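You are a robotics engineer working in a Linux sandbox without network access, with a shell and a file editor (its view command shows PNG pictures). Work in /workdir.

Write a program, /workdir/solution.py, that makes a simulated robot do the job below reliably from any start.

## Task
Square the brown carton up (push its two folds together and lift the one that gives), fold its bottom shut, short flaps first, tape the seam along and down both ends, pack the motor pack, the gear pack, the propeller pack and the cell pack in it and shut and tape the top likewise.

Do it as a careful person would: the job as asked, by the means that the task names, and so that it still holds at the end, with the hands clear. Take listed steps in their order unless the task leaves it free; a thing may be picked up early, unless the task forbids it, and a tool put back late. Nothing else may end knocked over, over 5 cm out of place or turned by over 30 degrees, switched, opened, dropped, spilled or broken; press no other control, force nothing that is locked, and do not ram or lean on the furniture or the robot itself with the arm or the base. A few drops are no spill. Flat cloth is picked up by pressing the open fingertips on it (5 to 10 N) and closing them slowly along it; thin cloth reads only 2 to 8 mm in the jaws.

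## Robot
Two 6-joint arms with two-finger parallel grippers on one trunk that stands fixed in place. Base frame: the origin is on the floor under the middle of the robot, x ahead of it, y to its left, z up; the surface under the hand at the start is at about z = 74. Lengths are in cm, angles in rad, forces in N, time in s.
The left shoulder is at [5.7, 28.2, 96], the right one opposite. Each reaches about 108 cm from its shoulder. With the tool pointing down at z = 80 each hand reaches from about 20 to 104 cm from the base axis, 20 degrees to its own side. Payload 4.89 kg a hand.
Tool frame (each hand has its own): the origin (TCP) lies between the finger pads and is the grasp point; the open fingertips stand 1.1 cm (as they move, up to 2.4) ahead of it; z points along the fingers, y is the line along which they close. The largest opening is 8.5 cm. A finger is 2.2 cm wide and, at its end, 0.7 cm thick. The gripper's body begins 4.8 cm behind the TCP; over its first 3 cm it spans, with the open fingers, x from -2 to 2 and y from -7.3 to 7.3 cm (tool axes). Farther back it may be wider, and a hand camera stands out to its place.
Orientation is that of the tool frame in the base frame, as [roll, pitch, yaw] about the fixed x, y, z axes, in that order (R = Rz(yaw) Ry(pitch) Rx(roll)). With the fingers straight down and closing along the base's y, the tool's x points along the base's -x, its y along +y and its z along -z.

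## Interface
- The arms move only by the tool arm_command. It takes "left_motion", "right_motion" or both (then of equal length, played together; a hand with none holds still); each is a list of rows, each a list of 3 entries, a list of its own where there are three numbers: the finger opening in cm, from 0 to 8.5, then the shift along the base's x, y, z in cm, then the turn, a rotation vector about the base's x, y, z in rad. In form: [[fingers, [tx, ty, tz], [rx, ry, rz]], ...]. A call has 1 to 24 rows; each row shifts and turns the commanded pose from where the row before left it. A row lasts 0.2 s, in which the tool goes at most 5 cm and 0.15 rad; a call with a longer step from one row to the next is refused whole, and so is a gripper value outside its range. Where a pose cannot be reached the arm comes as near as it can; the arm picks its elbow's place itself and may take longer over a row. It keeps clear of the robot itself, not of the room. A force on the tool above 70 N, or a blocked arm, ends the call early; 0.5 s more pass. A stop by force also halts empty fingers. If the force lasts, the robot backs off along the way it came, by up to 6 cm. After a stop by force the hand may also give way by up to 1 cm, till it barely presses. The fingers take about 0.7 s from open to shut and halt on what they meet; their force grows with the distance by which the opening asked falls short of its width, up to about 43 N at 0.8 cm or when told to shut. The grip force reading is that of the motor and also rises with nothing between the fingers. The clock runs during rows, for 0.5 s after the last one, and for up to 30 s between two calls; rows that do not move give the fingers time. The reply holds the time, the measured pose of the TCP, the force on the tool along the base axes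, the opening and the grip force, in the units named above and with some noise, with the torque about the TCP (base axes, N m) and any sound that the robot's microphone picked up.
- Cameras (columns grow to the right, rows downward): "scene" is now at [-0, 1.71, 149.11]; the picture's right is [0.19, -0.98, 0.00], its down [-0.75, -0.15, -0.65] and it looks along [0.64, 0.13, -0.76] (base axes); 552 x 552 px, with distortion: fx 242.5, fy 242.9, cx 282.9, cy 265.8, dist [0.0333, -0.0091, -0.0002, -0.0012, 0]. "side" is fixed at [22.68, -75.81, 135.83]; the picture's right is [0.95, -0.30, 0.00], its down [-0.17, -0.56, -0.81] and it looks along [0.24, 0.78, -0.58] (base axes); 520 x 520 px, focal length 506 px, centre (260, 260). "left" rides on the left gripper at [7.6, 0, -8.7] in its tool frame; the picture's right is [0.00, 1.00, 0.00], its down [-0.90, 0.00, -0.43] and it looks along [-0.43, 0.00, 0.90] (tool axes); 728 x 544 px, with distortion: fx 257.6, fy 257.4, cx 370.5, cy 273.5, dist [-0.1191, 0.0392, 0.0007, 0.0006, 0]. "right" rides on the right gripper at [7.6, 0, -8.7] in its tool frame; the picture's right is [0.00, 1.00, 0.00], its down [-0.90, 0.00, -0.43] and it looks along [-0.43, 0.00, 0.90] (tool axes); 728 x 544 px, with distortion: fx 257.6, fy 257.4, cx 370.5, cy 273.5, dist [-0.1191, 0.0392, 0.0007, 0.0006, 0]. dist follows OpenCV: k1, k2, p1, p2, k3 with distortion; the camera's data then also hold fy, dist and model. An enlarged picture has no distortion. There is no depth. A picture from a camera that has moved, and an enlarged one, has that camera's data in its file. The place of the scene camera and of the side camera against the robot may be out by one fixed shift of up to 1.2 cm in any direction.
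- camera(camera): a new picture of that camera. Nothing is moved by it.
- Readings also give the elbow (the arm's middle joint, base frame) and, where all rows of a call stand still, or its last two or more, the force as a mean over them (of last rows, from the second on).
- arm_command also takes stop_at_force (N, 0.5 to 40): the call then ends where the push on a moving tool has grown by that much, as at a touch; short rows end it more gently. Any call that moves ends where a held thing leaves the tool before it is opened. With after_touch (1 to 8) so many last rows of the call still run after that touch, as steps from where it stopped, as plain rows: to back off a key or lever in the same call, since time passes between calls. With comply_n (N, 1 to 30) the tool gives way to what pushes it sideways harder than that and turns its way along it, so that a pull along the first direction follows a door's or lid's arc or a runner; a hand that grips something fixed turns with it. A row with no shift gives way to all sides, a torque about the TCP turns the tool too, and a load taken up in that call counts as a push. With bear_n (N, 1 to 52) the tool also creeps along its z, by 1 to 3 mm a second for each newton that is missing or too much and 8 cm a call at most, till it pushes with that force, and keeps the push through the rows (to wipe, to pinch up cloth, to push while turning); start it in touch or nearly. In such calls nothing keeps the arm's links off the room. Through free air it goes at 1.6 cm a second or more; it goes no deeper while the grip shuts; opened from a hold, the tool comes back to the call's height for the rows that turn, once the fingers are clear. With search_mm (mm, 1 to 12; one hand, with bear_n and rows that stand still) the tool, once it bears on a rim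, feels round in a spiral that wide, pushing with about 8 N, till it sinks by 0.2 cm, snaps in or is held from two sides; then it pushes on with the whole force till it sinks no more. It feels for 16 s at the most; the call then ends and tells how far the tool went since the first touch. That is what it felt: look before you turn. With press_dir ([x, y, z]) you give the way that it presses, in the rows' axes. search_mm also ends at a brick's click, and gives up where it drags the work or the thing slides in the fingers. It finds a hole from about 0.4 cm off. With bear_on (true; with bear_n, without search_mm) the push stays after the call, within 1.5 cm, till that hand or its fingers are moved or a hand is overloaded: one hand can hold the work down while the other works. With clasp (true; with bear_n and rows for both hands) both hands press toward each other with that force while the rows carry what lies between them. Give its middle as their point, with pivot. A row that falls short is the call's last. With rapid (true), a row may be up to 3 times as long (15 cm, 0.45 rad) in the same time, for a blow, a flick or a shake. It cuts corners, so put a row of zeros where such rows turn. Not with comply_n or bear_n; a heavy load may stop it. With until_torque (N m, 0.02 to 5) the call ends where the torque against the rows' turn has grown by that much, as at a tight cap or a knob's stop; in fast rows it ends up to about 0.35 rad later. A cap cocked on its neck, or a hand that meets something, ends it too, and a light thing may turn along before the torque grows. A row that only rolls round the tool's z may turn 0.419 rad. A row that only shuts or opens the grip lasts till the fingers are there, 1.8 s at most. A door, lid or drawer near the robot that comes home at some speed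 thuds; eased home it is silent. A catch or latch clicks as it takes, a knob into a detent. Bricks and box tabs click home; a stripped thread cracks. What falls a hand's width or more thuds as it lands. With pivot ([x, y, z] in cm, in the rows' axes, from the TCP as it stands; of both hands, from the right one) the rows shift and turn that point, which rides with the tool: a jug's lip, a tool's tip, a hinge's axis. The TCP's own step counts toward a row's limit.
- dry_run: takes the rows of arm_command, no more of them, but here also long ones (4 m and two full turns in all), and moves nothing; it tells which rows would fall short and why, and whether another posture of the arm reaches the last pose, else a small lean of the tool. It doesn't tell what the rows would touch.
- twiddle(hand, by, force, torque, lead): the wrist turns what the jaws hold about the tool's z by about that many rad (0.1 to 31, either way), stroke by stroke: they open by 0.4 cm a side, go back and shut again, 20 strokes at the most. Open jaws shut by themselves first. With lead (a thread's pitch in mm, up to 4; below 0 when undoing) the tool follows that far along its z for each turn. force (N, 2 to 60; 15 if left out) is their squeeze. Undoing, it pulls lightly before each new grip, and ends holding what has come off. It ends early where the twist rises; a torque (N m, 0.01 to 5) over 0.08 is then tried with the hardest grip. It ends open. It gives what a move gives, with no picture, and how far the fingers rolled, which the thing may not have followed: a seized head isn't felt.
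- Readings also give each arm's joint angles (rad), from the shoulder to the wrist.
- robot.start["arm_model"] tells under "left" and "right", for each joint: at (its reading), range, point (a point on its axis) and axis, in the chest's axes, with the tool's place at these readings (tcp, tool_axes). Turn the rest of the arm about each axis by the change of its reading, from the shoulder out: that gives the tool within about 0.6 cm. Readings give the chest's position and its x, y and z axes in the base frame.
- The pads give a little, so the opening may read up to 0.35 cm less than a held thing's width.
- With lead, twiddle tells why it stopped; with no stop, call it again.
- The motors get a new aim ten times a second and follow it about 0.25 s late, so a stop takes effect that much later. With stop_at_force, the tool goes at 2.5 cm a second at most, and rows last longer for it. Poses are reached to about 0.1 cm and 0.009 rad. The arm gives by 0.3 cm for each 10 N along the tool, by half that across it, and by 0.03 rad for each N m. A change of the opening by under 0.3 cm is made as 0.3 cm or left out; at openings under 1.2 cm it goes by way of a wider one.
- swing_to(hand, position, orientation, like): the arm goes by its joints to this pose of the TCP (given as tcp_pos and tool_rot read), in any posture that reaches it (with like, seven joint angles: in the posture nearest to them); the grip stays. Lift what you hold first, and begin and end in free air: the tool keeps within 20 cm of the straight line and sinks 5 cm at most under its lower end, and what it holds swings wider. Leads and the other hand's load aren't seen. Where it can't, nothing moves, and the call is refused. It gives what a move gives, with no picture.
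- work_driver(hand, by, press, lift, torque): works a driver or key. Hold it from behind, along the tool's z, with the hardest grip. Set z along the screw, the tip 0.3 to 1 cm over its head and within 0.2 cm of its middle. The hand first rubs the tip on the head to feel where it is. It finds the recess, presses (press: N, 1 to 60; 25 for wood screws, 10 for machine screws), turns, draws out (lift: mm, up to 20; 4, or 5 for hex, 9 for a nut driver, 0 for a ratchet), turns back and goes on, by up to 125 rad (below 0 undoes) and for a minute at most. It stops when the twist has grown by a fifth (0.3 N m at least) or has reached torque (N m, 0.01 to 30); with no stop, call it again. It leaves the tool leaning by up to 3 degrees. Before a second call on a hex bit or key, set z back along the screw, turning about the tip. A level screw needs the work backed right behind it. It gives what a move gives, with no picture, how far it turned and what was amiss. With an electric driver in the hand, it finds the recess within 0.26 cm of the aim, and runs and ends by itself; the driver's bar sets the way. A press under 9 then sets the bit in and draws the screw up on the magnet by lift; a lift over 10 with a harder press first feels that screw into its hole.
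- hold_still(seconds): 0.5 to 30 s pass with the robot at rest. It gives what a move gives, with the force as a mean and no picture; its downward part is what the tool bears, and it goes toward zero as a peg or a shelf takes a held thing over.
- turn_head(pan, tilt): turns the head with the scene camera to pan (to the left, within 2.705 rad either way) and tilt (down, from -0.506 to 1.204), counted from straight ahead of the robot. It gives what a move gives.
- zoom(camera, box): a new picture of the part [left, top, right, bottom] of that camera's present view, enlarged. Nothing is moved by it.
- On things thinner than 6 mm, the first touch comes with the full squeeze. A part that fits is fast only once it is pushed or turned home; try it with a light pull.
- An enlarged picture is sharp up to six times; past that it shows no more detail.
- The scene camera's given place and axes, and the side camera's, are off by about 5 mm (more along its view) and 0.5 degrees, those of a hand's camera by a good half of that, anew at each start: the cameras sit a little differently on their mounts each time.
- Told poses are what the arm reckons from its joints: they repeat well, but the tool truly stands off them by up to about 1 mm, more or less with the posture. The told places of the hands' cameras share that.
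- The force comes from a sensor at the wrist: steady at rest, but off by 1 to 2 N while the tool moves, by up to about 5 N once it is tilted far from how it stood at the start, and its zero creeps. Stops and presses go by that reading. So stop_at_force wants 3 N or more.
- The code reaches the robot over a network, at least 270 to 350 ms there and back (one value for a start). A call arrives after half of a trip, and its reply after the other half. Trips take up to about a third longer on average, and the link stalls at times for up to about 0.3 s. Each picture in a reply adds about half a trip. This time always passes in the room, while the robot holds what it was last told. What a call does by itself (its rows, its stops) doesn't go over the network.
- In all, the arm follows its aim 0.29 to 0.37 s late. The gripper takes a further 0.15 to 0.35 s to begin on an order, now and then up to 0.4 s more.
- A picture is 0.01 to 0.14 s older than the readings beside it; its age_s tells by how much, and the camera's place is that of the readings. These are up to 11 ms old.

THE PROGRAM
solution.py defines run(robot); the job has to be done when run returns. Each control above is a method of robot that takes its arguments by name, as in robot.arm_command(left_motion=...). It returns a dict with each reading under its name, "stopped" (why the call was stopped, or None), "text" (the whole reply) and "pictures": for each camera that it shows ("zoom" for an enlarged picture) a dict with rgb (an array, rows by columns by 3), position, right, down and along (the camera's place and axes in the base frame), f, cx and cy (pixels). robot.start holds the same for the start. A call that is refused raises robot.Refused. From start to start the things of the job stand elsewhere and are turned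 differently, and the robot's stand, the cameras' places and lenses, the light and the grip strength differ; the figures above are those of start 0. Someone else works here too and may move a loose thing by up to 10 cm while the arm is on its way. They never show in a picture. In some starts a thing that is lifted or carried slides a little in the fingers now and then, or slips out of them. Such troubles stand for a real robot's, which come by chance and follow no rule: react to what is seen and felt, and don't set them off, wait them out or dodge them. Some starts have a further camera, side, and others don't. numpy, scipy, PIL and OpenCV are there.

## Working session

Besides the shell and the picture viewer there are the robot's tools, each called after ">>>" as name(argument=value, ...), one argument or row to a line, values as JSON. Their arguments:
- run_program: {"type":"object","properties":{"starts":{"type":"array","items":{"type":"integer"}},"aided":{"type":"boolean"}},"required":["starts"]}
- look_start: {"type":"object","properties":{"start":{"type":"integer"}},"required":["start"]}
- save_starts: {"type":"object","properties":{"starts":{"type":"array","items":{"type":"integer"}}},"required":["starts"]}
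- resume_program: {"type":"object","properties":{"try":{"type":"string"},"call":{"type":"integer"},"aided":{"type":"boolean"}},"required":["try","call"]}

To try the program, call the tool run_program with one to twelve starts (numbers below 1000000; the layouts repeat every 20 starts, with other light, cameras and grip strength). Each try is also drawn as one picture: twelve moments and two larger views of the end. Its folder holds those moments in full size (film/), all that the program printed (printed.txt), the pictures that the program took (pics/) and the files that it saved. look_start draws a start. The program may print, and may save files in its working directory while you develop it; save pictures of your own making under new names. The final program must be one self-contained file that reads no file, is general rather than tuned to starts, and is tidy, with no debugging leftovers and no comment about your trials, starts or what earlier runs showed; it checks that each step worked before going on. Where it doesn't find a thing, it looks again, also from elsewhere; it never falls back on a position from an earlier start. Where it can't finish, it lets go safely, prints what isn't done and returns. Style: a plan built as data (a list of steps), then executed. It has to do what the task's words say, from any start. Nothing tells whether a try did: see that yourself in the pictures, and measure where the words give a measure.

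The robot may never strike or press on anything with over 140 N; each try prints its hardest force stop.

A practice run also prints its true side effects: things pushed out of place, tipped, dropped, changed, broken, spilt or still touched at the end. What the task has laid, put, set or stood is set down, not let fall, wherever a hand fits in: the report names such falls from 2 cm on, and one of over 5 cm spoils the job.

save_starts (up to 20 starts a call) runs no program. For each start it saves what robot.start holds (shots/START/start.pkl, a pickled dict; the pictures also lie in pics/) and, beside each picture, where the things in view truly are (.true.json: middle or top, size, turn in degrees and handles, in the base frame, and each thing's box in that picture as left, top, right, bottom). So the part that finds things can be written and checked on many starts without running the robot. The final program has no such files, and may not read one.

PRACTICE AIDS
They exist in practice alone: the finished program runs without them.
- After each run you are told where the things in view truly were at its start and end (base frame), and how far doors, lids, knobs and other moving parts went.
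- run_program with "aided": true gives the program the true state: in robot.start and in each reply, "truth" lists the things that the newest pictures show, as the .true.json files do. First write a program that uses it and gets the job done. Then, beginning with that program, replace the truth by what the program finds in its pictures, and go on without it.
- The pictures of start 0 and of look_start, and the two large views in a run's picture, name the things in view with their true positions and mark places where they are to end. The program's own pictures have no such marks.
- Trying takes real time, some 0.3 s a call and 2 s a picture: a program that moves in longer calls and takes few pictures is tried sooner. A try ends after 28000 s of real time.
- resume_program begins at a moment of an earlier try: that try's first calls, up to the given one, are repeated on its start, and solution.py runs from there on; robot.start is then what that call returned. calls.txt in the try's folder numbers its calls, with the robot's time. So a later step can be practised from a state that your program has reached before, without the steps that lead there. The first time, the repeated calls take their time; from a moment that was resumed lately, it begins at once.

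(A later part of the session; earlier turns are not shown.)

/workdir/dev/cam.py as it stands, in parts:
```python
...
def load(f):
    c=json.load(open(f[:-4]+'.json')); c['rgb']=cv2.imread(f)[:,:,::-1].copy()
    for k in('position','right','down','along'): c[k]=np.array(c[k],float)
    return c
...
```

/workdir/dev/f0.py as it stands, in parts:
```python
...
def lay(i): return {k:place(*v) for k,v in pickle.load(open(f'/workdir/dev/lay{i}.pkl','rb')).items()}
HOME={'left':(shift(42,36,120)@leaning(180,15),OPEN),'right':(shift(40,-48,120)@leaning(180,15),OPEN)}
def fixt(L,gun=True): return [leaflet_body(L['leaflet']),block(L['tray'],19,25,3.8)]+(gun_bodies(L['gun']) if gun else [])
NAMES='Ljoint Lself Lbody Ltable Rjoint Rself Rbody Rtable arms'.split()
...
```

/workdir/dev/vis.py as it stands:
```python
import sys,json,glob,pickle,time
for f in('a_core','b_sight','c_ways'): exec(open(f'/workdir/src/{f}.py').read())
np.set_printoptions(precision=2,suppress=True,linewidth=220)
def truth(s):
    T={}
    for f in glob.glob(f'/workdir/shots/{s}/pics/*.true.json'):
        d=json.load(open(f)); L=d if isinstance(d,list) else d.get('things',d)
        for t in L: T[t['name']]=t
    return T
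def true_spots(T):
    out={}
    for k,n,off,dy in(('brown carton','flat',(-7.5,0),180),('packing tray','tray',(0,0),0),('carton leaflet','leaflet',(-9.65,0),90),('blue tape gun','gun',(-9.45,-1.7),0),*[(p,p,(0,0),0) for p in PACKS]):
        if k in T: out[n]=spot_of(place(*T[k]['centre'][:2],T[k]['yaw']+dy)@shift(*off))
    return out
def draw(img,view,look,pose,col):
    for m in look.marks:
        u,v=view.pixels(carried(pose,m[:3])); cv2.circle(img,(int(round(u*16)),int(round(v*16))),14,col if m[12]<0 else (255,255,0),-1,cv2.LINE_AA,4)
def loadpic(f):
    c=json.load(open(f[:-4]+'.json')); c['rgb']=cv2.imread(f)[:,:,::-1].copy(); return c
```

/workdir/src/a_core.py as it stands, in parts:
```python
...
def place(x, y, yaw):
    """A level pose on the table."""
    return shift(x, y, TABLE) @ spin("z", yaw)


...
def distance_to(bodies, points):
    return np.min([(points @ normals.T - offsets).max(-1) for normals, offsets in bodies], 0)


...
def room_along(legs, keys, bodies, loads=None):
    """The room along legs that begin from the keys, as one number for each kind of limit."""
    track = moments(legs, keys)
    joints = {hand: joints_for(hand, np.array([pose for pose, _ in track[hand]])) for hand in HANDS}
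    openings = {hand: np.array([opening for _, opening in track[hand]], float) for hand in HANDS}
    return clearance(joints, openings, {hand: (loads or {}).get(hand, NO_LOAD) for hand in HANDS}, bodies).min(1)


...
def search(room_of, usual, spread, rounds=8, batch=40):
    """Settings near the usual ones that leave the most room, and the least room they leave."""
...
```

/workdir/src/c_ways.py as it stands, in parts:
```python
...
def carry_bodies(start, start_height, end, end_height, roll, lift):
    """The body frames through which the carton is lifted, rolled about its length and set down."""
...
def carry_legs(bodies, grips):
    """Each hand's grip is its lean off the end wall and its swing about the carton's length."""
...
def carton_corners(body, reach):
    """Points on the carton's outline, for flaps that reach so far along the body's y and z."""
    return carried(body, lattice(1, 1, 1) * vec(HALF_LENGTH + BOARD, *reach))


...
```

```bash
cd /workdir; cat >> dev/f0.py <<'E'
def carry_room(start,h0,end,h1,roll,B,Ball,lift,ll,ls,rl,rs):
    bodies=carry_bodies(start,h0,end,h1,roll,lift)
    legs=carry_legs(bodies,{'left':(ll,ls-roll/2),'right':(rl,rs-roll/2)})
    r=room_along(legs.values(),HOME,Ball)
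    reach=(12.15,7.85) if h0==LYING else (7.85,12.15)
    pts=np.vstack([carton_corners(b,reach) for b in bodies[1:]])
    return np.append(r,distance_to(Ball,pts).min()-1)
def w10(r):
    return ' | '.join(f"{r[10*i:10*i+10].min():5.1f} {(NAMES+['carton'])[r[10*i:10*i+10].argmin()]}" for i in range(len(r)//10))
WS={0:(46,-19,62),1:(50,-19,57),3:(52,-20,56),4:(51,-19,59),5:(50,-23,56),6:(56,-30,45),7:(41,-22,64),8:(52,-21,56),9:(50,-24,56),10:(53,-22,54),11:(48,-20,67),12:(52,-28,51),13:(48,-22,57),14:(53,-28,52),15:(51,-25,53),16:(51,-19,58),17:(50,-21,60),18:(42,-20,64),19:(51,-18,60)}
E
cat > dev/f4.py <<'E'
exec(open('/workdir/dev/f0.py').read())
us=[3,33,0,33,0]; sp=[1,2.5,15,2.5,15]
for i in map(int,sys.argv[1:]):
    L=lay(i); B=fixt(L); W=place(*WS[i]); t=time.time()
    f=lambda *s:carry_room(L['flat'],LYING,W,BOTTOM_UP,90,B,B,*s)
    s,m=search(f,us,sp,6,30); print(i,'c1',s.round(0),w10(f(*s)))
    for roll in (90,-90):
        def f(x,y,yaw,*s):
            M=place(x,y,yaw)
            return np.concatenate([carry_room(W,BOTTOM_UP,M,LYING,roll,B,B,*s[:5]),carry_room(M,LYING,W,UPRIGHT,roll,B,B,*s[5:])])
        s,m=search(f,[*WS[i][:2],85]+us+us,[6,8,20]+sp+sp,10,40); print(i,'   ',roll,s.round(0),w10(f(*s)),round(time.time()-t),flush=True)
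E
(python3 dev/f4.py 0 1 3 4 5 6 7 8 9 > /tmp/a.txt &  python3 dev/f4.py 10 11 12 13 14 15 16 17 18 19 > /tmp/b.txt; wait); cat /tmp/a.txt /tmp/b.txt | sed 's/\. / /g; s/  */ /g'
```

```text
0 c1 [ 3 33 -1 28 30.] -20.7 Rjoint
0 90 [ 50 -24 91 3 33 2 28 30 3 33 -6 31 6.] -5.6 Rjoint | -0.8 Lbody 3
0 -90 [ 47 -23 95 3 33 -5 32 13 3 33 -7 28 30.] 1.8 Lbody | -5.2 Rself 5
1 c1 [ 3 29 -9 32 13.] 0.9 Ljoint
1 90 [ 54 -20 93 3 33 2 28 30 3 35 -16 32 3.] -1.8 Rjoint | -0.2 Lbody 3
1 -90 [ 52 -19 93 3 34 -11 32 8 3 33 -9 28 30.] 2.4 Lbody | -4.2 Rself 5
3 c1 [ 3 32 -15 32 14.] 1.2 Lbody
3 90 [ 55 -21 93 3 33 0 28 30 3 35 -11 33 4.] -0.6 Rjoint | 2.0 Lbody 3
3 -90 [ 51 -19 96 3 34 -17 32 10 3 33 -10 28 30.] 0.1 Lbody | -2.6 Rself 5
4 c1 [ 3 34 -11 30 30.] -0.0 Rjoint
4 90 [ 50 -13 93 2 33 -1 30 30 3 36 -8 35 10.] -0.7 Rjoint | 0.9 Rbody 3
4 -90 [ 51 -19 92 3 35 -10 33 14 3 33 -8 28 30.] 3.3 Rjoint | -2.4 Rself 5
5 c1 [ 3 33 -15 32 22.] 1.4 Lbody
5 90 [ 52 -25 89 3 35 7 29 30 3 35 -14 34 10.] -2.9 Rjoint | -0.7 Lbody 3
5 -90 [ 52 -27 94 3 34 -14 33 10 3 33 -1 28 30.] 1.2 Lbody | -4.1 Rself 5
6 c1 [ 3 34 -30 33 3.] -10.6 Ljoint
6 90 [ 58 -28 86 3 33 6 31 19 3 34 -30 32 10.] -3.2 Rself | -9.1 Ljoint 3
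6 -90 [ 56 -36 95 3 33 -30 33 4 3 34 -4 33 26.] -10.8 Ljoint | -5.1 Rself 6
7 c1 [ 3 31 -6 34 30.] 2.4 Rjoint
7 90 [ 45 -27 93 3 33 -5 38 30 3 32 -17 34 8.] -8.6 Rjoint | -2.9 Rjoint 3
7 -90 [ 41 -23 97 3 33 -0 35 3 3 33 -11 38 30.] -1.5 Rjoint | -10.2 Rself 5
8 c1 [ 3 37 -15 34 29.] 2.2 Lbody
8 90 [ 52 -24 86 3 33 1 29 30 3 35 -13 32 10.] -0.7 Rjoint | 1.8 Rjoint 3
8 -90 [ 51 -22 88 3 34 -17 33 11 3 33 -6 28 30.] 2.1 Rjoint | -2.6 Rself 6
9 c1 [ 3 32 -15 32 15.] 1.1 Lbody
9 90 [ 54 -26 88 3 32 2 30 30 3 36 -12 33 8.] -2.9 Rjoint | 1.7 Lbody 3
9 -90 [ 49 -26 91 3 34 -16 32 10 3 34 1 29 30.] 0.6 Lbody | -4.1 Rself 5
10 c1 [ 3 36 -20 33 8.] 0.7 Lbody
10 90 [ 55 -16 94 3 32 -8 30 30 3 34 -18 35 12.] -0.7 Rjoint | 2.2 Lbody 3
10 -90 [ 52 -23 93 3 33 -21 33 9 3 33 -7 29 30.] 0.7 Lbody | -2.7 Rself 6
11 c1 [ 4 32 -4 31 27.] 4.6 carton
11 90 [ 49 -28 84 3 33 0 32 30 3 34 -8 32 15.] -0.4 Rjoint | 0.2 Lbody 3
11 -90 [ 45 -27 89 3 34 1 32 20 3 34 -4 32 30.] 1.8 Rjoint | -1.9 Rjoint 5
12 c1 [ 3 30 -28 33 22.] -0.2 Lbody
12 90 [ 55 -30 84 3 32 2 30 30 4 34 -26 32 6.] -2.0 Rjoint | 2.0 Ltable 3
12 -90 [ 54 -31 89 3 34 -28 32 7 4 33 -3 29 30.] 1.1 Ltable | -3.6 Rself 5
13 c1 [ 3 32 -10 32 23.] 2.8 Rbody
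13 90 [ 52 -26 92 3 33 -1 28 30 3 33 -12 31 2.] -5.4 Rjoint | -0.4 Lbody 3
13 -90 [ 49 -24 92 3 34 -10 32 9 3 34 -8 29 30.] 1.8 Rjoint | -5.3 Rself 5
14 c1 [ 3 33 -27 32 14.] -3.7 Lbody
14 90 [ 52 -21 91 3 32 -2 33 29 3 33 -25 34 7.] -1.1 Rjoint | -1.0 Lbody 3
14 -90 [ 55 -34 97 3 33 -28 31 3 3 34 2 31 30.] -1.0 Rjoint | -2.8 Rself 5
15 c1 [ 3 32 -21 32 19.] -0.7 Lbody
15 90 [ 55 -26 90 3 33 5 29 30 3 34 -17 31 8.] -2.8 Rjoint | 0.1 Lbody 3
15 -90 [ 51 -24 92 3 35 -22 31 7 3 34 -2 29 30.] -0.2 Lbody | -4.3 Rself 8
16 c1 [ 3 31 -10 32 18.] 1.5 Lbody
16 90 [ 54 -15 102 3 33 -3 29 30 3 36 -8 33 3.] -0.8 Rjoint | 1.0 Rbody 5
16 -90 [ 51 -15 99 3 33 -9 33 5 3 34 -10 29 30.] 2.5 Ljoint | -3.1 Rself 8
17 c1 [ 3 32 -11 31 27.] 3.8 Lbody
17 90 [ 51 -26 85 3 33 1 30 30 4 36 -9 33 14.] -0.9 Rjoint | 1.2 Lbody 3
17 -90 [ 51 -24 87 3 34 -10 33 10 4 34 -5 29 30.] 1.4 Rjoint | -3.0 Rself 5
18 c1 [ 2 33 -7 34 28.] 2.6 Lbody
18 90 [ 45 -26 96 2 34 -7 38 30 3 34 -10 34 5.] -9.2 Rjoint | -3.3 Rjoint 3
18 -90 [ 41 -23 96 3 33 0 33 3 3 33 -4 37 30.] -2.2 Rjoint | -10.2 Rself 5
19 c1 [ 3 32 -8 32 12.] 3.8 Lbody
19 90 [ 52 -17 94 3 33 1 30 30 3 34 -11 33 6.] -0.5 Rjoint | 0.8 Rbody 3
19 -90 [ 52 -15 98 3 35 -8 34 8 3 33 -9 28 30.] 3.3 Lbody | -2.0 Rself 5
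```

```bash
cd /workdir; cat > dev/f5.py <<'E'
exec(open('/workdir/dev/f0.py').read())
us=[33,-10,33,10]; sp=[2.5,15,2.5,15]
for i in map(int,sys.argv[1:]):
    L=lay(i); B=fixt(L); W=place(*WS[i]); t=time.time()
    for name,chain in (('A',[(BOTTOM_UP,BOTTOM_UP,0,'W','M'),(BOTTOM_UP,LYING,90,'M','M'),(LYING,UPRIGHT,90,'M','W')]),('B',[(BOTTOM_UP,LYING,-90,'W','M'),(LYING,UPRIGHT,-90,'M','M'),(UPRIGHT,UPRIGHT,0,'M','W')]),
        ('C',[(BOTTOM_UP,BOTTOM_UP,0,'W','M'),(BOTTOM_UP,LYING,90,'M','M'),(LYING,UPRIGHT,90,'M','M'),(UPRIGHT,UPRIGHT,0,'M','W')])):
        def f(x,y,yaw,*s):
            P={'M':place(x,y,yaw),'W':W}
            return np.concatenate([carry_room(P[a],h0,P[b],h1,roll,B,B,2.5,*s[4*k:4*k+4]) for k,(h0,h1,roll,a,b) in enumerate(chain)])
        t=time.time(); s,m=search(f,[*WS[i][:2],90]+us*len(chain),[6,8,15]+sp*len(chain),10,40); print(i,name,s[:3].round(0),s[4::2].round(0),w10(f(*s)),round(time.time()-t),flush=True)
E
(python3 dev/f5.py 0 1 3 4 5 6 7 8 9 > /tmp/a.txt &  python3 dev/f5.py 10 11 12 13 14 15 16 17 18 19 > /tmp/b.txt; wait); cat /tmp/a.txt /tmp/b.txt | sed 's/\. / /g; s/  */ /g'
```

```text
0 A [ 50 -23 93.] [ -3 10 -10 11 -13 7.] 2.8 Rjoint | 2.3 Rbody | 0.4 Rbody 5
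0 B [ 48 -22 95.] [-10 21 -2 20 -6 18.] 2.7 Rbody | 1.1 Rbody | 1.3 Rbody 5
0 C [ 50 -21 94.] [-11 17 -3 15 -9 11 -10 17.] 4.4 Rjoint | 2.1 Rbody | 0.3 Rbody | 1.1 Rbody 5
1 A [ 52 -19 98.] [ -6 17 -5 8 -16 5.] 4.4 Rjoint | 2.6 Rbody | 1.8 Lbody 4
1 B [ 51 -20 99.] [-12 14 3 17 -14 17.] 2.9 Lbody | 1.2 Rbody | 1.3 Rbody 3
1 C [ 54 -12 106.] [-7 10 -9 7 -9 5 -6 23.] 3.4 Rjoint | 4.7 Ljoint | 2.6 Lbody | 3.5 Rbody 4
3 A [ 57 -19 96.] [ -2 12 -4 3 -13 3.] 4.5 Rjoint | 3.1 Rbody | 2.0 Lbody 3
3 B [ 53 -20 96.] [-15 14 0 16 -14 14.] 1.1 Lbody | 1.0 Rbody | 1.3 Rbody 4
3 C [ 59 -14 102.] [-8 11 -2 5 -9 6 -5 23.] 4.3 Rjoint | 4.7 Lbody | 2.5 Lbody | 3.3 Lbody 5
4 A [ 53 -16 93.] [ -7 12 -7 8 -12 9.] 4.4 Rjoint | 2.8 Rbody | 1.1 Rbody 3
4 B [ 51 -18 96.] [-11 13 -1 15 -12 17.] 3.6 Lbody | 2.1 Rbody | 2.5 Rbody 3
4 C [ 52 -11 96.] [ -6 9 -9 10 -8 7 -18 17.] 4.0 Rjoint | 3.2 Rbody | 2.9 Rjoint | 2.9 Rbody 5
5 A [ 52 -23 94.] [ -4 13 -11 13 -15 11.] 4.0 Rjoint | 3.7 Lbody | 1.2 Lbody 3
5 B [ 53 -22 96.] [-15 16 2 12 -13 18.] 1.3 Lbody | 2.1 Lbody | 3.2 Lbody 3
5 C [ 53 -23 95.] [ -9 15 -12 14 -9 12 -7 22.] 4.6 Rjoint | 3.9 Lbody | 2.6 Lbody | 3.4 Lbody 5
6 A [ 55 -32 91.] [ -9 11 -9 5 -39 9.] 4.4 Rjoint | 2.0 Rjoint | -2.8 Ltable 4
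6 B [ 51 -29 86.] [-40 7 -22 15 -23 19.] -5.5 Ljoint | 0.5 Ltable | 2.6 Lbody 4
6 C [ 56 -30 90.] [-10 14 -12 12 -13 9 -6 16.] 5.1 Rjoint | 3.8 Lbody | 2.5 Lbody | 3.3 Lbody 5
7 A [ 45 -27 89.] [ -8 20 -11 18 -11 21.] 3.8 Rjoint | 0.9 Rbody | 1.4 Rbody 4
7 B [ 44 -29 91.] [-8 23 2 22 -7 21.] 1.6 Lbody | 0.8 Rbody | 1.0 Rbody 6
7 C [ 45 -23 91.] [-10 13 -13 15 -8 16 -8 21.] 2.7 Rjoint | 0.6 Rbody | -0.1 Rbody | 1.4 Rbody 6
8 A [ 52 -23 90.] [ -8 13 -10 14 -16 12.] 4.7 Rjoint | 4.3 Rjoint | 2.9 Lbody 3
8 B [ 55 -20 94.] [-19 15 4 4 -17 16.] 3.4 Lbody | 2.1 Lbody | 3.1 Lbody 3
8 C [ 54 -22 90.] [-11 14 -8 11 -9 8 -8 17.] 4.9 Rjoint | 4.0 Rbody | 2.5 Lbody | 3.3 Lbody 4
9 A [ 54 -28 89.] [ -9 14 -5 10 -13 14.] 4.5 Rjoint | 2.6 Rbody | 2.0 Lbody 3
9 B [ 52 -21 93.] [-18 13 2 15 -11 17.] 1.8 Lbody | 1.8 Lbody | 2.9 Lbody 3
9 C [ 51 -23 92.] [-15 9 -12 11 -7 8 -12 18.] 3.4 Rjoint | 3.5 Rjoint | 2.3 Lbody | 3.5 Lbody 4
10 A [ 54 -16 94.] [ -9 14 -0 12 -19 15.] 4.6 Rjoint | 2.5 Lbody | 2.7 Ljoint 4
10 B [ 54 -28 95.] [-23 11 8 10 -14 21.] 2.2 Lbody | 1.7 Rbody | 2.6 Rbody 4
10 C [ 57 -19 94.] [-10 14 -6 5 -10 4 -11 20.] 5.0 Rjoint | 5.0 Lbody | 2.5 Lbody | 3.4 Lbody 6
11 A [ 48 -29 89.] [ -5 12 -10 19 -16 16.] 5.6 carton | 1.9 Rbody | 1.2 Lbody 5
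11 B [ 47 -28 91.] [ -6 23 -1 22 -14 10.] 4.0 Rjoint | 1.4 Rbody | 1.9 Lbody 4
11 C [ 48 -27 87.] [-10 12 -11 16 -10 16 -9 11.] 5.5 Rjoint | 2.0 Rbody | 1.7 Rbody | 1.9 Lbody 4
12 A [ 55 -29 89.] [ -5 16 -17 7 -27 11.] 5.1 Rjoint | 2.7 Rbody | 1.9 Ltable 3
12 B [ 52 -28 88.] [-29 17 -15 8 -20 17.] 1.0 Ltable | 2.4 Rbody | 1.4 Rbody 3
12 C [ 50 -28 84.] [-13 11 -18 16 -9 9 -5 10.] 4.2 Rjoint | 1.9 Rbody | 1.0 Rjoint | 2.5 Rjoint 4
13 A [ 52 -25 91.] [ -4 15 -5 12 -15 7.] 3.9 Rjoint | 2.4 Rbody | 1.2 Lbody 4
13 B [ 51 -26 96.] [-11 18 1 19 -7 18.] 2.8 Lbody | 1.2 Rbody | 1.3 Rbody 3
13 C [ 53 -19 95.] [-10 14 -6 7 -5 6 -5 20.] 3.8 Rjoint | 3.8 carton | 1.9 Lbody | 2.1 Rbody 4
14 A [ 49 -21 83.] [ -2 -3 -2 21 -25 21.] 1.9 Rjoint | 1.2 Lbody | 0.3 Rbody 3
14 B [ 54 -32 97.] [-28 15 12 18 -12 12.] -0.8 Lbody | 1.3 Rbody | 1.4 Rbody 3
14 C [ 60 -26 101.] [-11 11 -3 10 -9 6 -8 16.] 4.8 Rjoint | 4.4 Lbody | 2.4 Lbody | 3.0 Lbody 5
15 A [ 55 -24 90.] [ -7 13 -13 10 -18 10.] 4.0 Rjoint | 4.0 Lbody | 0.0 Lbody 4
15 B [ 51 -23 94.] [-23 12 -3 13 -11 16.] 0.1 Lbody | 1.7 Lbody | 3.3 Lbody 4
15 C [ 54 -24 93.] [-11 18 -11 9 -9 8 -7 21.] 5.1 Rjoint | 3.8 Lbody | 2.5 Lbody | 3.3 Lbody 5
16 A [ 53 -16 101.] [-6 10 -8 8 -9 8.] 3.8 Rjoint | 2.6 Rbody | 0.9 Rbody 5
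16 B [ 49 -15 98.] [-11 12 -4 11 -8 14.] 2.5 Lbody | 1.5 Lbody | 2.7 Rbody 5
16 C [ 50 -15 96.] [-9 15 -4 12 -8 6 -6 12.] 4.8 Rjoint | 2.1 Rbody | 0.8 Rbody | 2.5 Rbody 6
17 A [ 52 -27 90.] [ -7 11 -8 11 -17 13.] 4.5 Rjoint | 2.5 Rbody | 2.8 Lbody 3
17 B [ 49 -20 96.] [-10 11 -5 11 -8 14.] 2.9 Rjoint | 2.2 Rbody | 3.1 Lbody 4
17 C [ 51 -22 88.] [ -7 13 -12 14 -8 15 -4 15.] 4.9 Rjoint | 2.1 Rbody | 1.9 Rbody | 3.3 Lbody 4
18 A [ 45 -28 91.] [ -3 14 -7 24 -12 23.] 2.8 Rjoint | 2.8 Rbody | 1.7 Lbody 3
18 B [ 45 -28 92.] [-6 24 5 22 -4 26.] 2.5 Lbody | 2.2 Lbody | 3.2 Lbody 3
18 C [ 46 -26 88.] [-11 20 -8 19 -7 21 -8 26.] 3.8 Rjoint | 2.4 Rjoint | 1.9 Rbody | 3.1 Lbody 5
19 A [ 54 -20 96.] [-12 15 -8 8 -11 8.] 5.2 Rjoint | 2.7 Rbody | 0.9 Rbody 3
19 B [ 52 -20 98.] [-8 12 0 19 -7 16.] 3.5 Lbody | 1.2 Rbody | 1.3 Rbody 5
19 C [ 55 -16 107.] [ -4 14 -6 10 -10 11 -12 15.] 5.0 Rjoint | 2.2 carton | 2.6 Lbody | 2.1 Rbody 5
```

```bash
cd /workdir; cat dev/t6.py; cat dev/mont.py; cat shots/0/pics/000_scene.json | head -c 900; echo; python3 - <<'E'
import json,glob
d=json.load(open(glob.glob('/workdir/runs/034_start10/pics/*.true.json')[-1])) if glob.glob('/workdir/runs/034_start10/pics/*.true.json') else None
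print(d)
d=json.load(open('/workdir/shots/0/pics/000_scene.true.json'))
for t in (d if isinstance(d,list) else d['things']): print(t)
E
```

```text
exec(open('/workdir/dev/vis.py').read())
lay={}
for s in map(int,sys.argv[1:]):
    st=pickle.load(open(f'/workdir/shots/{s}/start.pkl','rb')); t0=time.time()
    class R: start=st
    a=Arms(R); hid=[]
    for h in HANDS:
        c,r=balls_of(h,joints_for(h,a.pose(h)[None]),vec(8.5),NO_LOAD); hid+=list(np.column_stack([c[0],r]))
    vs=[View(st['pictures']['scene'],hid)]; TS=true_spots(truth(s)); res={}
    hv=[View(st['pictures'][h],on_hand=True) for h in HANDS]
    for n,look,ar,reach,sw,step,sym in(('flat',flat_carton_look(),(60,-20,90),40,100,1.5,360),('tray',tray_look(),(60,15,0),35,90,2,180),('leaflet',leaflet_look(),(75,-10,0),40,70,2.5,360),('gun',gun_look(),(65,-55,0),40,100,1.5,360)):
        P,f=look.find(vs,vec(*ar),reach,sw,step); res[n]=(P,f,look,sym)
    look=table_edge_look(); res['edge']=(*look.find(vs,spot_of(res['flat'][0])*[1,1,0]-[20,0,0],20,70,3),look,360)
    for n,p in PACKS.items():
        look=pack_look(*p); res[n]=(*look.find(vs+hv[:1],spot_of(res['tray'][0]),14,90,1),look,180)
    o=f'{s:2d} {time.time()-t0:.0f}s'; img=(vs[0].rgb*255).astype(np.uint8)
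    for n,(P,f,look,sym) in res.items():
        e=spot_of(P)-TS[n] if n in TS else spot_of(P); e[2]=(e[2]+sym/2)%sym-sym/2
        o+=f' |{n[:4]}{"" if n in TS else "*"} {f:.2f} {e[0]:.1f} {e[1]:.1f} {e[2]:.0f}'; draw(img,vs[0],look,P,(0,255,0))
    print(o,flush=True); cv2.imwrite(f'/tmp/v{s}.png',img[:,:,::-1]); pickle.dump({n:TS.get(n,spot_of(r[0])) for n,r in res.items()},open(f'/workdir/dev/lay{s}.pkl','wb'))
import sys
from PIL import Image, ImageDraw
def mont(files,out,cols=2,w=None):
    ims=[Image.open(f).convert('RGB') for f in files]
    if w: ims=[i.resize((w,int(i.height*w/i.width)),Image.LANCZOS) for i in ims]
    W=max(i.width for i in ims); H=max(i.height for i in ims)
    rows=(len(ims)+cols-1)//cols
    m=Image.new('RGB',(W*cols,H*rows))
    for k,(i,f) in enumerate(zip(ims,files)):
        ImageDraw.Draw(i).text((3,3),f.split('/')[-1],fill=(255,255,0))
        m.paste(i,((k%cols)*W,(k//cols)*H))
    m.save(out)
if __name__=='__main__':
    mont(sys.argv[3:],'/workdir/pics/m.png',int(sys.argv[1]),int(sys.argv[2]) or None)
{"position": [-0.0, 1.71, 149.11], "right": [0.1946, -0.9809, 0.0], "down": [-0.7452, -0.1478, -0.6503], "along": [0.6379, 0.1265, -0.7597], "f": 242.5, "cx": 282.9, "cy": 265.8, "fy": 242.9, "dist": [0.0333, -0.0091, -0.0002, -0.0012, 0], "model": "radial", "age_s": 0.041}
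None
{'name': 'brown carton', 'centre': [42.0, -12.7, 74.2], 'size': [21.0, 9.1, 0.4], 'yaw': -119.0, 'tilt': 0, 'foot_top_z': [74.0, 74.3]}
{'name': 'motor pack', 'centre': [53.4, 13.5, 75.9], 'size': [7.5, 4.8, 3.0], 'yaw': 118.0, 'tilt': 0, 'foot_top_z': [74.4, 77.4], 'box': [269, 272, 292, 291]}
{'name': 'brown carton inside', 'top': [38.5, -10.8, 81.8], 'size': [19.8, 13.8], 'yaw': -119.0}
{'name': 'gear pack', 'centre': [61.4, 17.7, 75.7], 'size': [8.5, 5.2, 2.6], 'yaw': 118.0, 'tilt': 0, 'foot_top_z': [74.4, 77.0], 'box': [262, 255, 286, 273]}
{'name': 'propeller pack', 'centre': [47.8, 24.1, 75.6], 'size': [8.0, 5.5, 2.4], 'yaw': 118.0, 'tilt': 0, 'foot_top_z': [74.4, 76.8], 'box': [236, 280, 262, 300]}
{'name': 'cell pack', 'centre': [55.8, 28.3, 76.0], 'size': [6.2, 5.2, 3.2], 'yaw': 118.0, 'tilt': 0, 'foot_top_z': [74.4, 77.6], 'box': [234, 261, 254, 280]}
{'name': 'brown carton front top flap', 'centre': [49.3, -16.7, 74.2], 'handles': [[51.9, -18.2, 74.2]], 'moves': 'turns', 'axis': [-0.48, -0.87, 0.0], 'pivot': [46.0, -14.9, 74.2], 'now': 0.0, 'shut_open': [90.0, 0.0], 'box': [344, 286, 380, 322]}
{'name': 'brown carton left top flap', 'centre': [50.4, -13.9, 74.8], 'handles': [[53.0, -15.4, 74.8]], 'moves': 'turns', 'axis': [0.48, 0.87, -0.03], 'pivot': [47.1, -12.1, 74.8], 'now': 0.0, 'shut_open': [90.0, 0.0], 'box': [331, 286, 379, 322]}
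{'name': 'brown carton back top flap', 'centre': [42.1, -29.9, 75.1], 'handles': [[44.7, -31.3, 75.1]], 'moves': 'turns', 'axis': [0.48, 0.87, 0.0], 'pivot': [38.7, -28.0, 75.1], 'now': 0.0, 'shut_open': [90.0, 0.0], 'box': [371, 307, 443, 364]}
{'name': 'brown carton left wall', 'centre': [43.4, -10.1, 74.8], 'moves': 'turns', 'axis': [-0.87, 0.48, 0.0], 'pivot': [39.8, -16.6, 74.9], 'now': 2.0, 'shut_open': [90.0, 0.0], 'box': [317, 298, 369, 341]}
{'name': 'brown carton right top flap', 'centre': [40.3, -32.3, 74.4], 'handles': [[42.9, -33.7, 74.4]], 'moves': 'turns', 'axis': [-0.48, -0.87, 0.03], 'pivot': [36.9, -30.5, 74.4], 'now': -0.0, 'shut_open': [90.0, 0.0]}
{'name': 'carton leaflet', 'centre': [76.3, -17.8, 87.3], 'size': [42.0, 19.3, 26.5], 'yaw': -92.0, 'tilt': 0, 'foot_top_z': [74.0, 100.5], 'box': [312, 183, 431, 280]}
{'name': 'brown carton back wall', 'centre': [34.7, -25.8, 75.1], 'moves': 'turns', 'axis': [-0.87, 0.48, 0.0], 'pivot': [29.6, -35.0, 74.9], 'now': 178.0, 'shut_open': [90.0, 0.0], 'box': [356, 322, 436, 391]}
{'name': 'brown carton right wall', 'centre': [33.3, -28.4, 74.4], 'moves': 'turns', 'axis': [-0.87, 0.48, 0.0], 'pivot': [36.9, -21.9, 74.3], 'now': 2.0, 'shut_open': [90.0, 0.0]}
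{'name': 'packing tray', 'centre': [54.6, 20.9, 74.7], 'size': [19.0, 25.0, 1.4], 'yaw': 28.0, 'tilt': 0, 'foot_top_z': [74.0, 75.4], 'box': [226, 253, 301, 306]}
{'name': 'brown carton left bottom flap', 'centre': [36.5, -6.2, 74.8], 'handles': [[32.7, -6.8, 74.9]], 'moves': 'turns', 'axis': [-0.48, -0.87, 0.03], 'pivot': [39.8, -8.0, 74.8], 'now': 0.0, 'shut_open': [90.0, 0.0], 'box': [305, 314, 356, 359]}
```

```bash
cd /workdir; python3 - <<'E'
import pickle,numpy as np
np.set_printoptions(precision=1,suppress=True)
for s in range(20):
    st=pickle.load(open(f'/workdir/shots/{s}/start.pkl','rb'))
    print(s,np.array(st['left_tcp_pos']),np.array(st['right_tcp_pos']),np.array(st['left_tool_rot']),np.array(st['right_tool_rot']),st['head pan, tilt'],list(st['pictures']))
print([k for k in st])
E
tail -5 runs/034_start10/calls.txt; ls runs/034_start10 runs/034_start10/pics | head -30; grep -h "STOP\|left the" runs/*/printed.txt | head -8
```

```text
0 [ 64.3  27.2 107.2] [ 51.2 -22.7 102. ] [ 3.1  0.  -3.1] [-3.1  0.  -3.1] [0.195, 0.862] ['scene', 'right', 'left', 'side']
1 [ 60.1  50.7 107.1] [ 58.3 -11.4 100.2] [3.1 0.  3.1] [-3.1  0.   3.1] [0.295, 0.993] ['scene', 'right', 'left', 'side']
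2 [ 64.5  14.8 104.6] [ 50.  -25.2 107.3] [-3.1  0.  -3.1] [ 3.1 -0.  -3.1] [-0.26, 0.895] ['scene', 'right', 'left', 'side']
3 [ 54.8  27.8 105.8] [ 60.8 -23.8  99. ] [ 3.1  0.  -3.1] [-3.1  0.  -3.1] [0.047, 0.925] ['scene', 'right', 'left', 'side']
4 [ 58.7  31.3 103.7] [ 64.1 -14.   99. ] [-3.1  0.  -3.1] [ 3.1  0.  -3.1] [0.234, 0.983] ['scene', 'right', 'left', 'side']
5 [ 58.8  20.9 100.2] [ 67.6 -37.5 106.5] [ 3.1  0.  -3.1] [-3.1  0.   3.1] [-0.213, 0.827] ['scene', 'right', 'left', 'side']
6 [ 54.5  13.2 107. ] [ 49.  -45.3 103.8] [-3.1  0.  -3.1] [ 3.1  0.  -3.1] [-0.23, 0.953] ['scene', 'right', 'left', 'side']
7 [ 58.7  18.6 103.2] [ 63.  -38.8 104.9] [ 3.1  0.  -3.1] [-3.1  0.   3.1] [-0.009, 1.152] ['scene', 'right', 'left', 'side']
8 [67.3 25.8 99.5] [ 60.8 -24.4 101.3] [-3.1  0.   3.1] [-3.1  0.  -3.1] [-0.054, 1.072] ['scene', 'right', 'left', 'side']
9 [ 57.6  14.1 108.1] [ 57.1 -37.1 101.4] [-3.1  0.  -3.1] [-3.1 -0.   3.1] [-0.129, 1.101] ['scene', 'right', 'left', 'side']
10 [52.  20.9 99.4] [ 55.6 -21.9 103.8] [ 3.1  0.  -3.1] [ 3.1  0.  -3.1] [0.134, 0.911] ['scene', 'right', 'left', 'side']
11 [60.6 11.7 98.8] [ 65.4 -45.1 107.5] [-3.1  0.  -3.1] [-3.1  0.   3.1] [-0.171, 0.731] ['scene', 'right', 'left', 'side']
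12 [59.  14.4 98.7] [ 52.1 -35.7 101.5] [-3.1  0.  -3.1] [-3.1  0.   3.1] [-0.262, 0.995] ['scene', 'right', 'left', 'side']
13 [ 54.8  11.7 105.3] [ 50.4 -31.7 102.3] [-3.1  0.  -3.1] [-3.1  0.  -3.1] [-0.232, 0.881] ['scene', 'right', 'left', 'side']
14 [ 53.9  15.4 106.1] [ 51.8 -35.2 105.6] [3.1 0.  3.1] [-3.1  0.  -3.1] [-0.197, 0.995] ['scene', 'right', 'left', 'side']
15 [ 55.2   9.8 102.1] [ 65.  -39.3 107.3] [-3.1  0.   3.1] [ 3.1  0.  -3.1] [-0.166, 0.977] ['scene', 'right', 'left', 'side']
16 [60.1 25.2 98.2] [ 59.8 -16.6 106.1] [-3.1 -0.  -3.1] [ 3.1  0.  -3.1] [0.115, 0.894] ['scene', 'right', 'left', 'side']
17 [ 62.1  15.3 103.5] [ 59.5 -34.7 106.8] [-3.1  0.  -3.1] [ 3.1  0.  -3.1] [0.0, 1.019] ['scene', 'right', 'left', 'side']
18 [60.6 21.5 97.6] [ 60.7 -39.6 105.2] [ 3.1  0.  -3.1] [ 3.1 -0.   3.1] [-0.232, 0.979] ['scene', 'right', 'left', 'side']
19 [ 67.5  29.4 100.3] [ 60.1 -17.1 103. ] [ 3.1  0.  -3.1] [ 3.1 -0.  -3.1] [0.068, 0.967] ['scene', 'right', 'left', 'side']
['stopped', 'text', 'clock', 'left_tcp_pos', 'left_tool_rot', 'left_wrist_force', 'left_wrist_torque', 'left_gripper_width', 'left_gripper_force', 'left_joint angles', 'left_elbow', 'right_tcp_pos', 'right_tool_rot', 'right_wrist_force', 'right_wrist_torque', 'right_gripper_width', 'right_gripper_force', 'right_joint angles', 'right_elbow', 'chest position', 'chest axes', 'head pan, tilt', 'pictures', 'arm_model']
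104 228.5 s arm_command
105 228.8 s zoom
106 233.5 s arm_command
107 233.8 s camera
108 234.3 s zoom
runs/034_start10:
calls.txt
film
film.png
pics
printed.txt
solution.py

runs/034_start10/pics:
140_zoom.json
140_zoom.png
145_zoom.json
145_zoom.png
147_scene.json
147_scene.png
148_zoom.json
148_zoom.png
8s  L[50.5  -5.96 76.09] F[0.3 0.3 1.2] w5.0 ERR [0.   0.04 2.09] 0.01 STOP stopped in row 12 (left hand): the force on the tool changed by as much as was asked; the commanded 
17s  R[ 50.5  -49.    76.12] F[ 0.4 -0.1  1. ] w5.0 ERR [0.   0.   2.12] 0.00 STOP stopped in row 12 (right hand): the force on the tool changed by as much as was asked; the commanded
24s  R[ 50.52 -46.4   76.41] F[ 0.2 -1.9 -0.4] w5.0 ERR [ 0.02 -2.4  -0.01] 0.00 STOP stopped in row 11 (right hand): the force on the tool changed by as much as was asked; the commanded
10s  L[ 50.52 -12.1   76.44] F[0.  0.5 2.7] w7.0 ERR [ 0.02 -0.1   2.44] 0.00 STOP row 9 (left hand): the force on the tool changed 
23s  R[ 52.   -32.81  95.44] F[-3.6  1.4 -0.4] w2.2 ERR [ 0.07 -0.07  1.8 ] 0.00 STOP row 10 (right hand): the force on the tool change
20s  L[ 50.45 -20.88  91.05] F[-0.7  0.   0. ] w5.0 ERR [-0.05 -0.12  1.59] 0.00 STOP row 7 (left hand): the force on the tool changed 
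17s  R[ 49.85 -35.43  90.44] F[ 0.2 -1.9  0.9] w7.6 ERR [ 0.05 -0.09  2.01] 0.00 STOP row 2 (right hand): the force on the tool changed
18s  L[ 50.5  -21.79  76.34] F[-1.2  0.3 -2.3] w6.0 R[ 49.76 -38.69  89.75] F[-0.1 -1.8  1.8] w7.6 STOP row 6 (right hand): the held thing left the tool;
```

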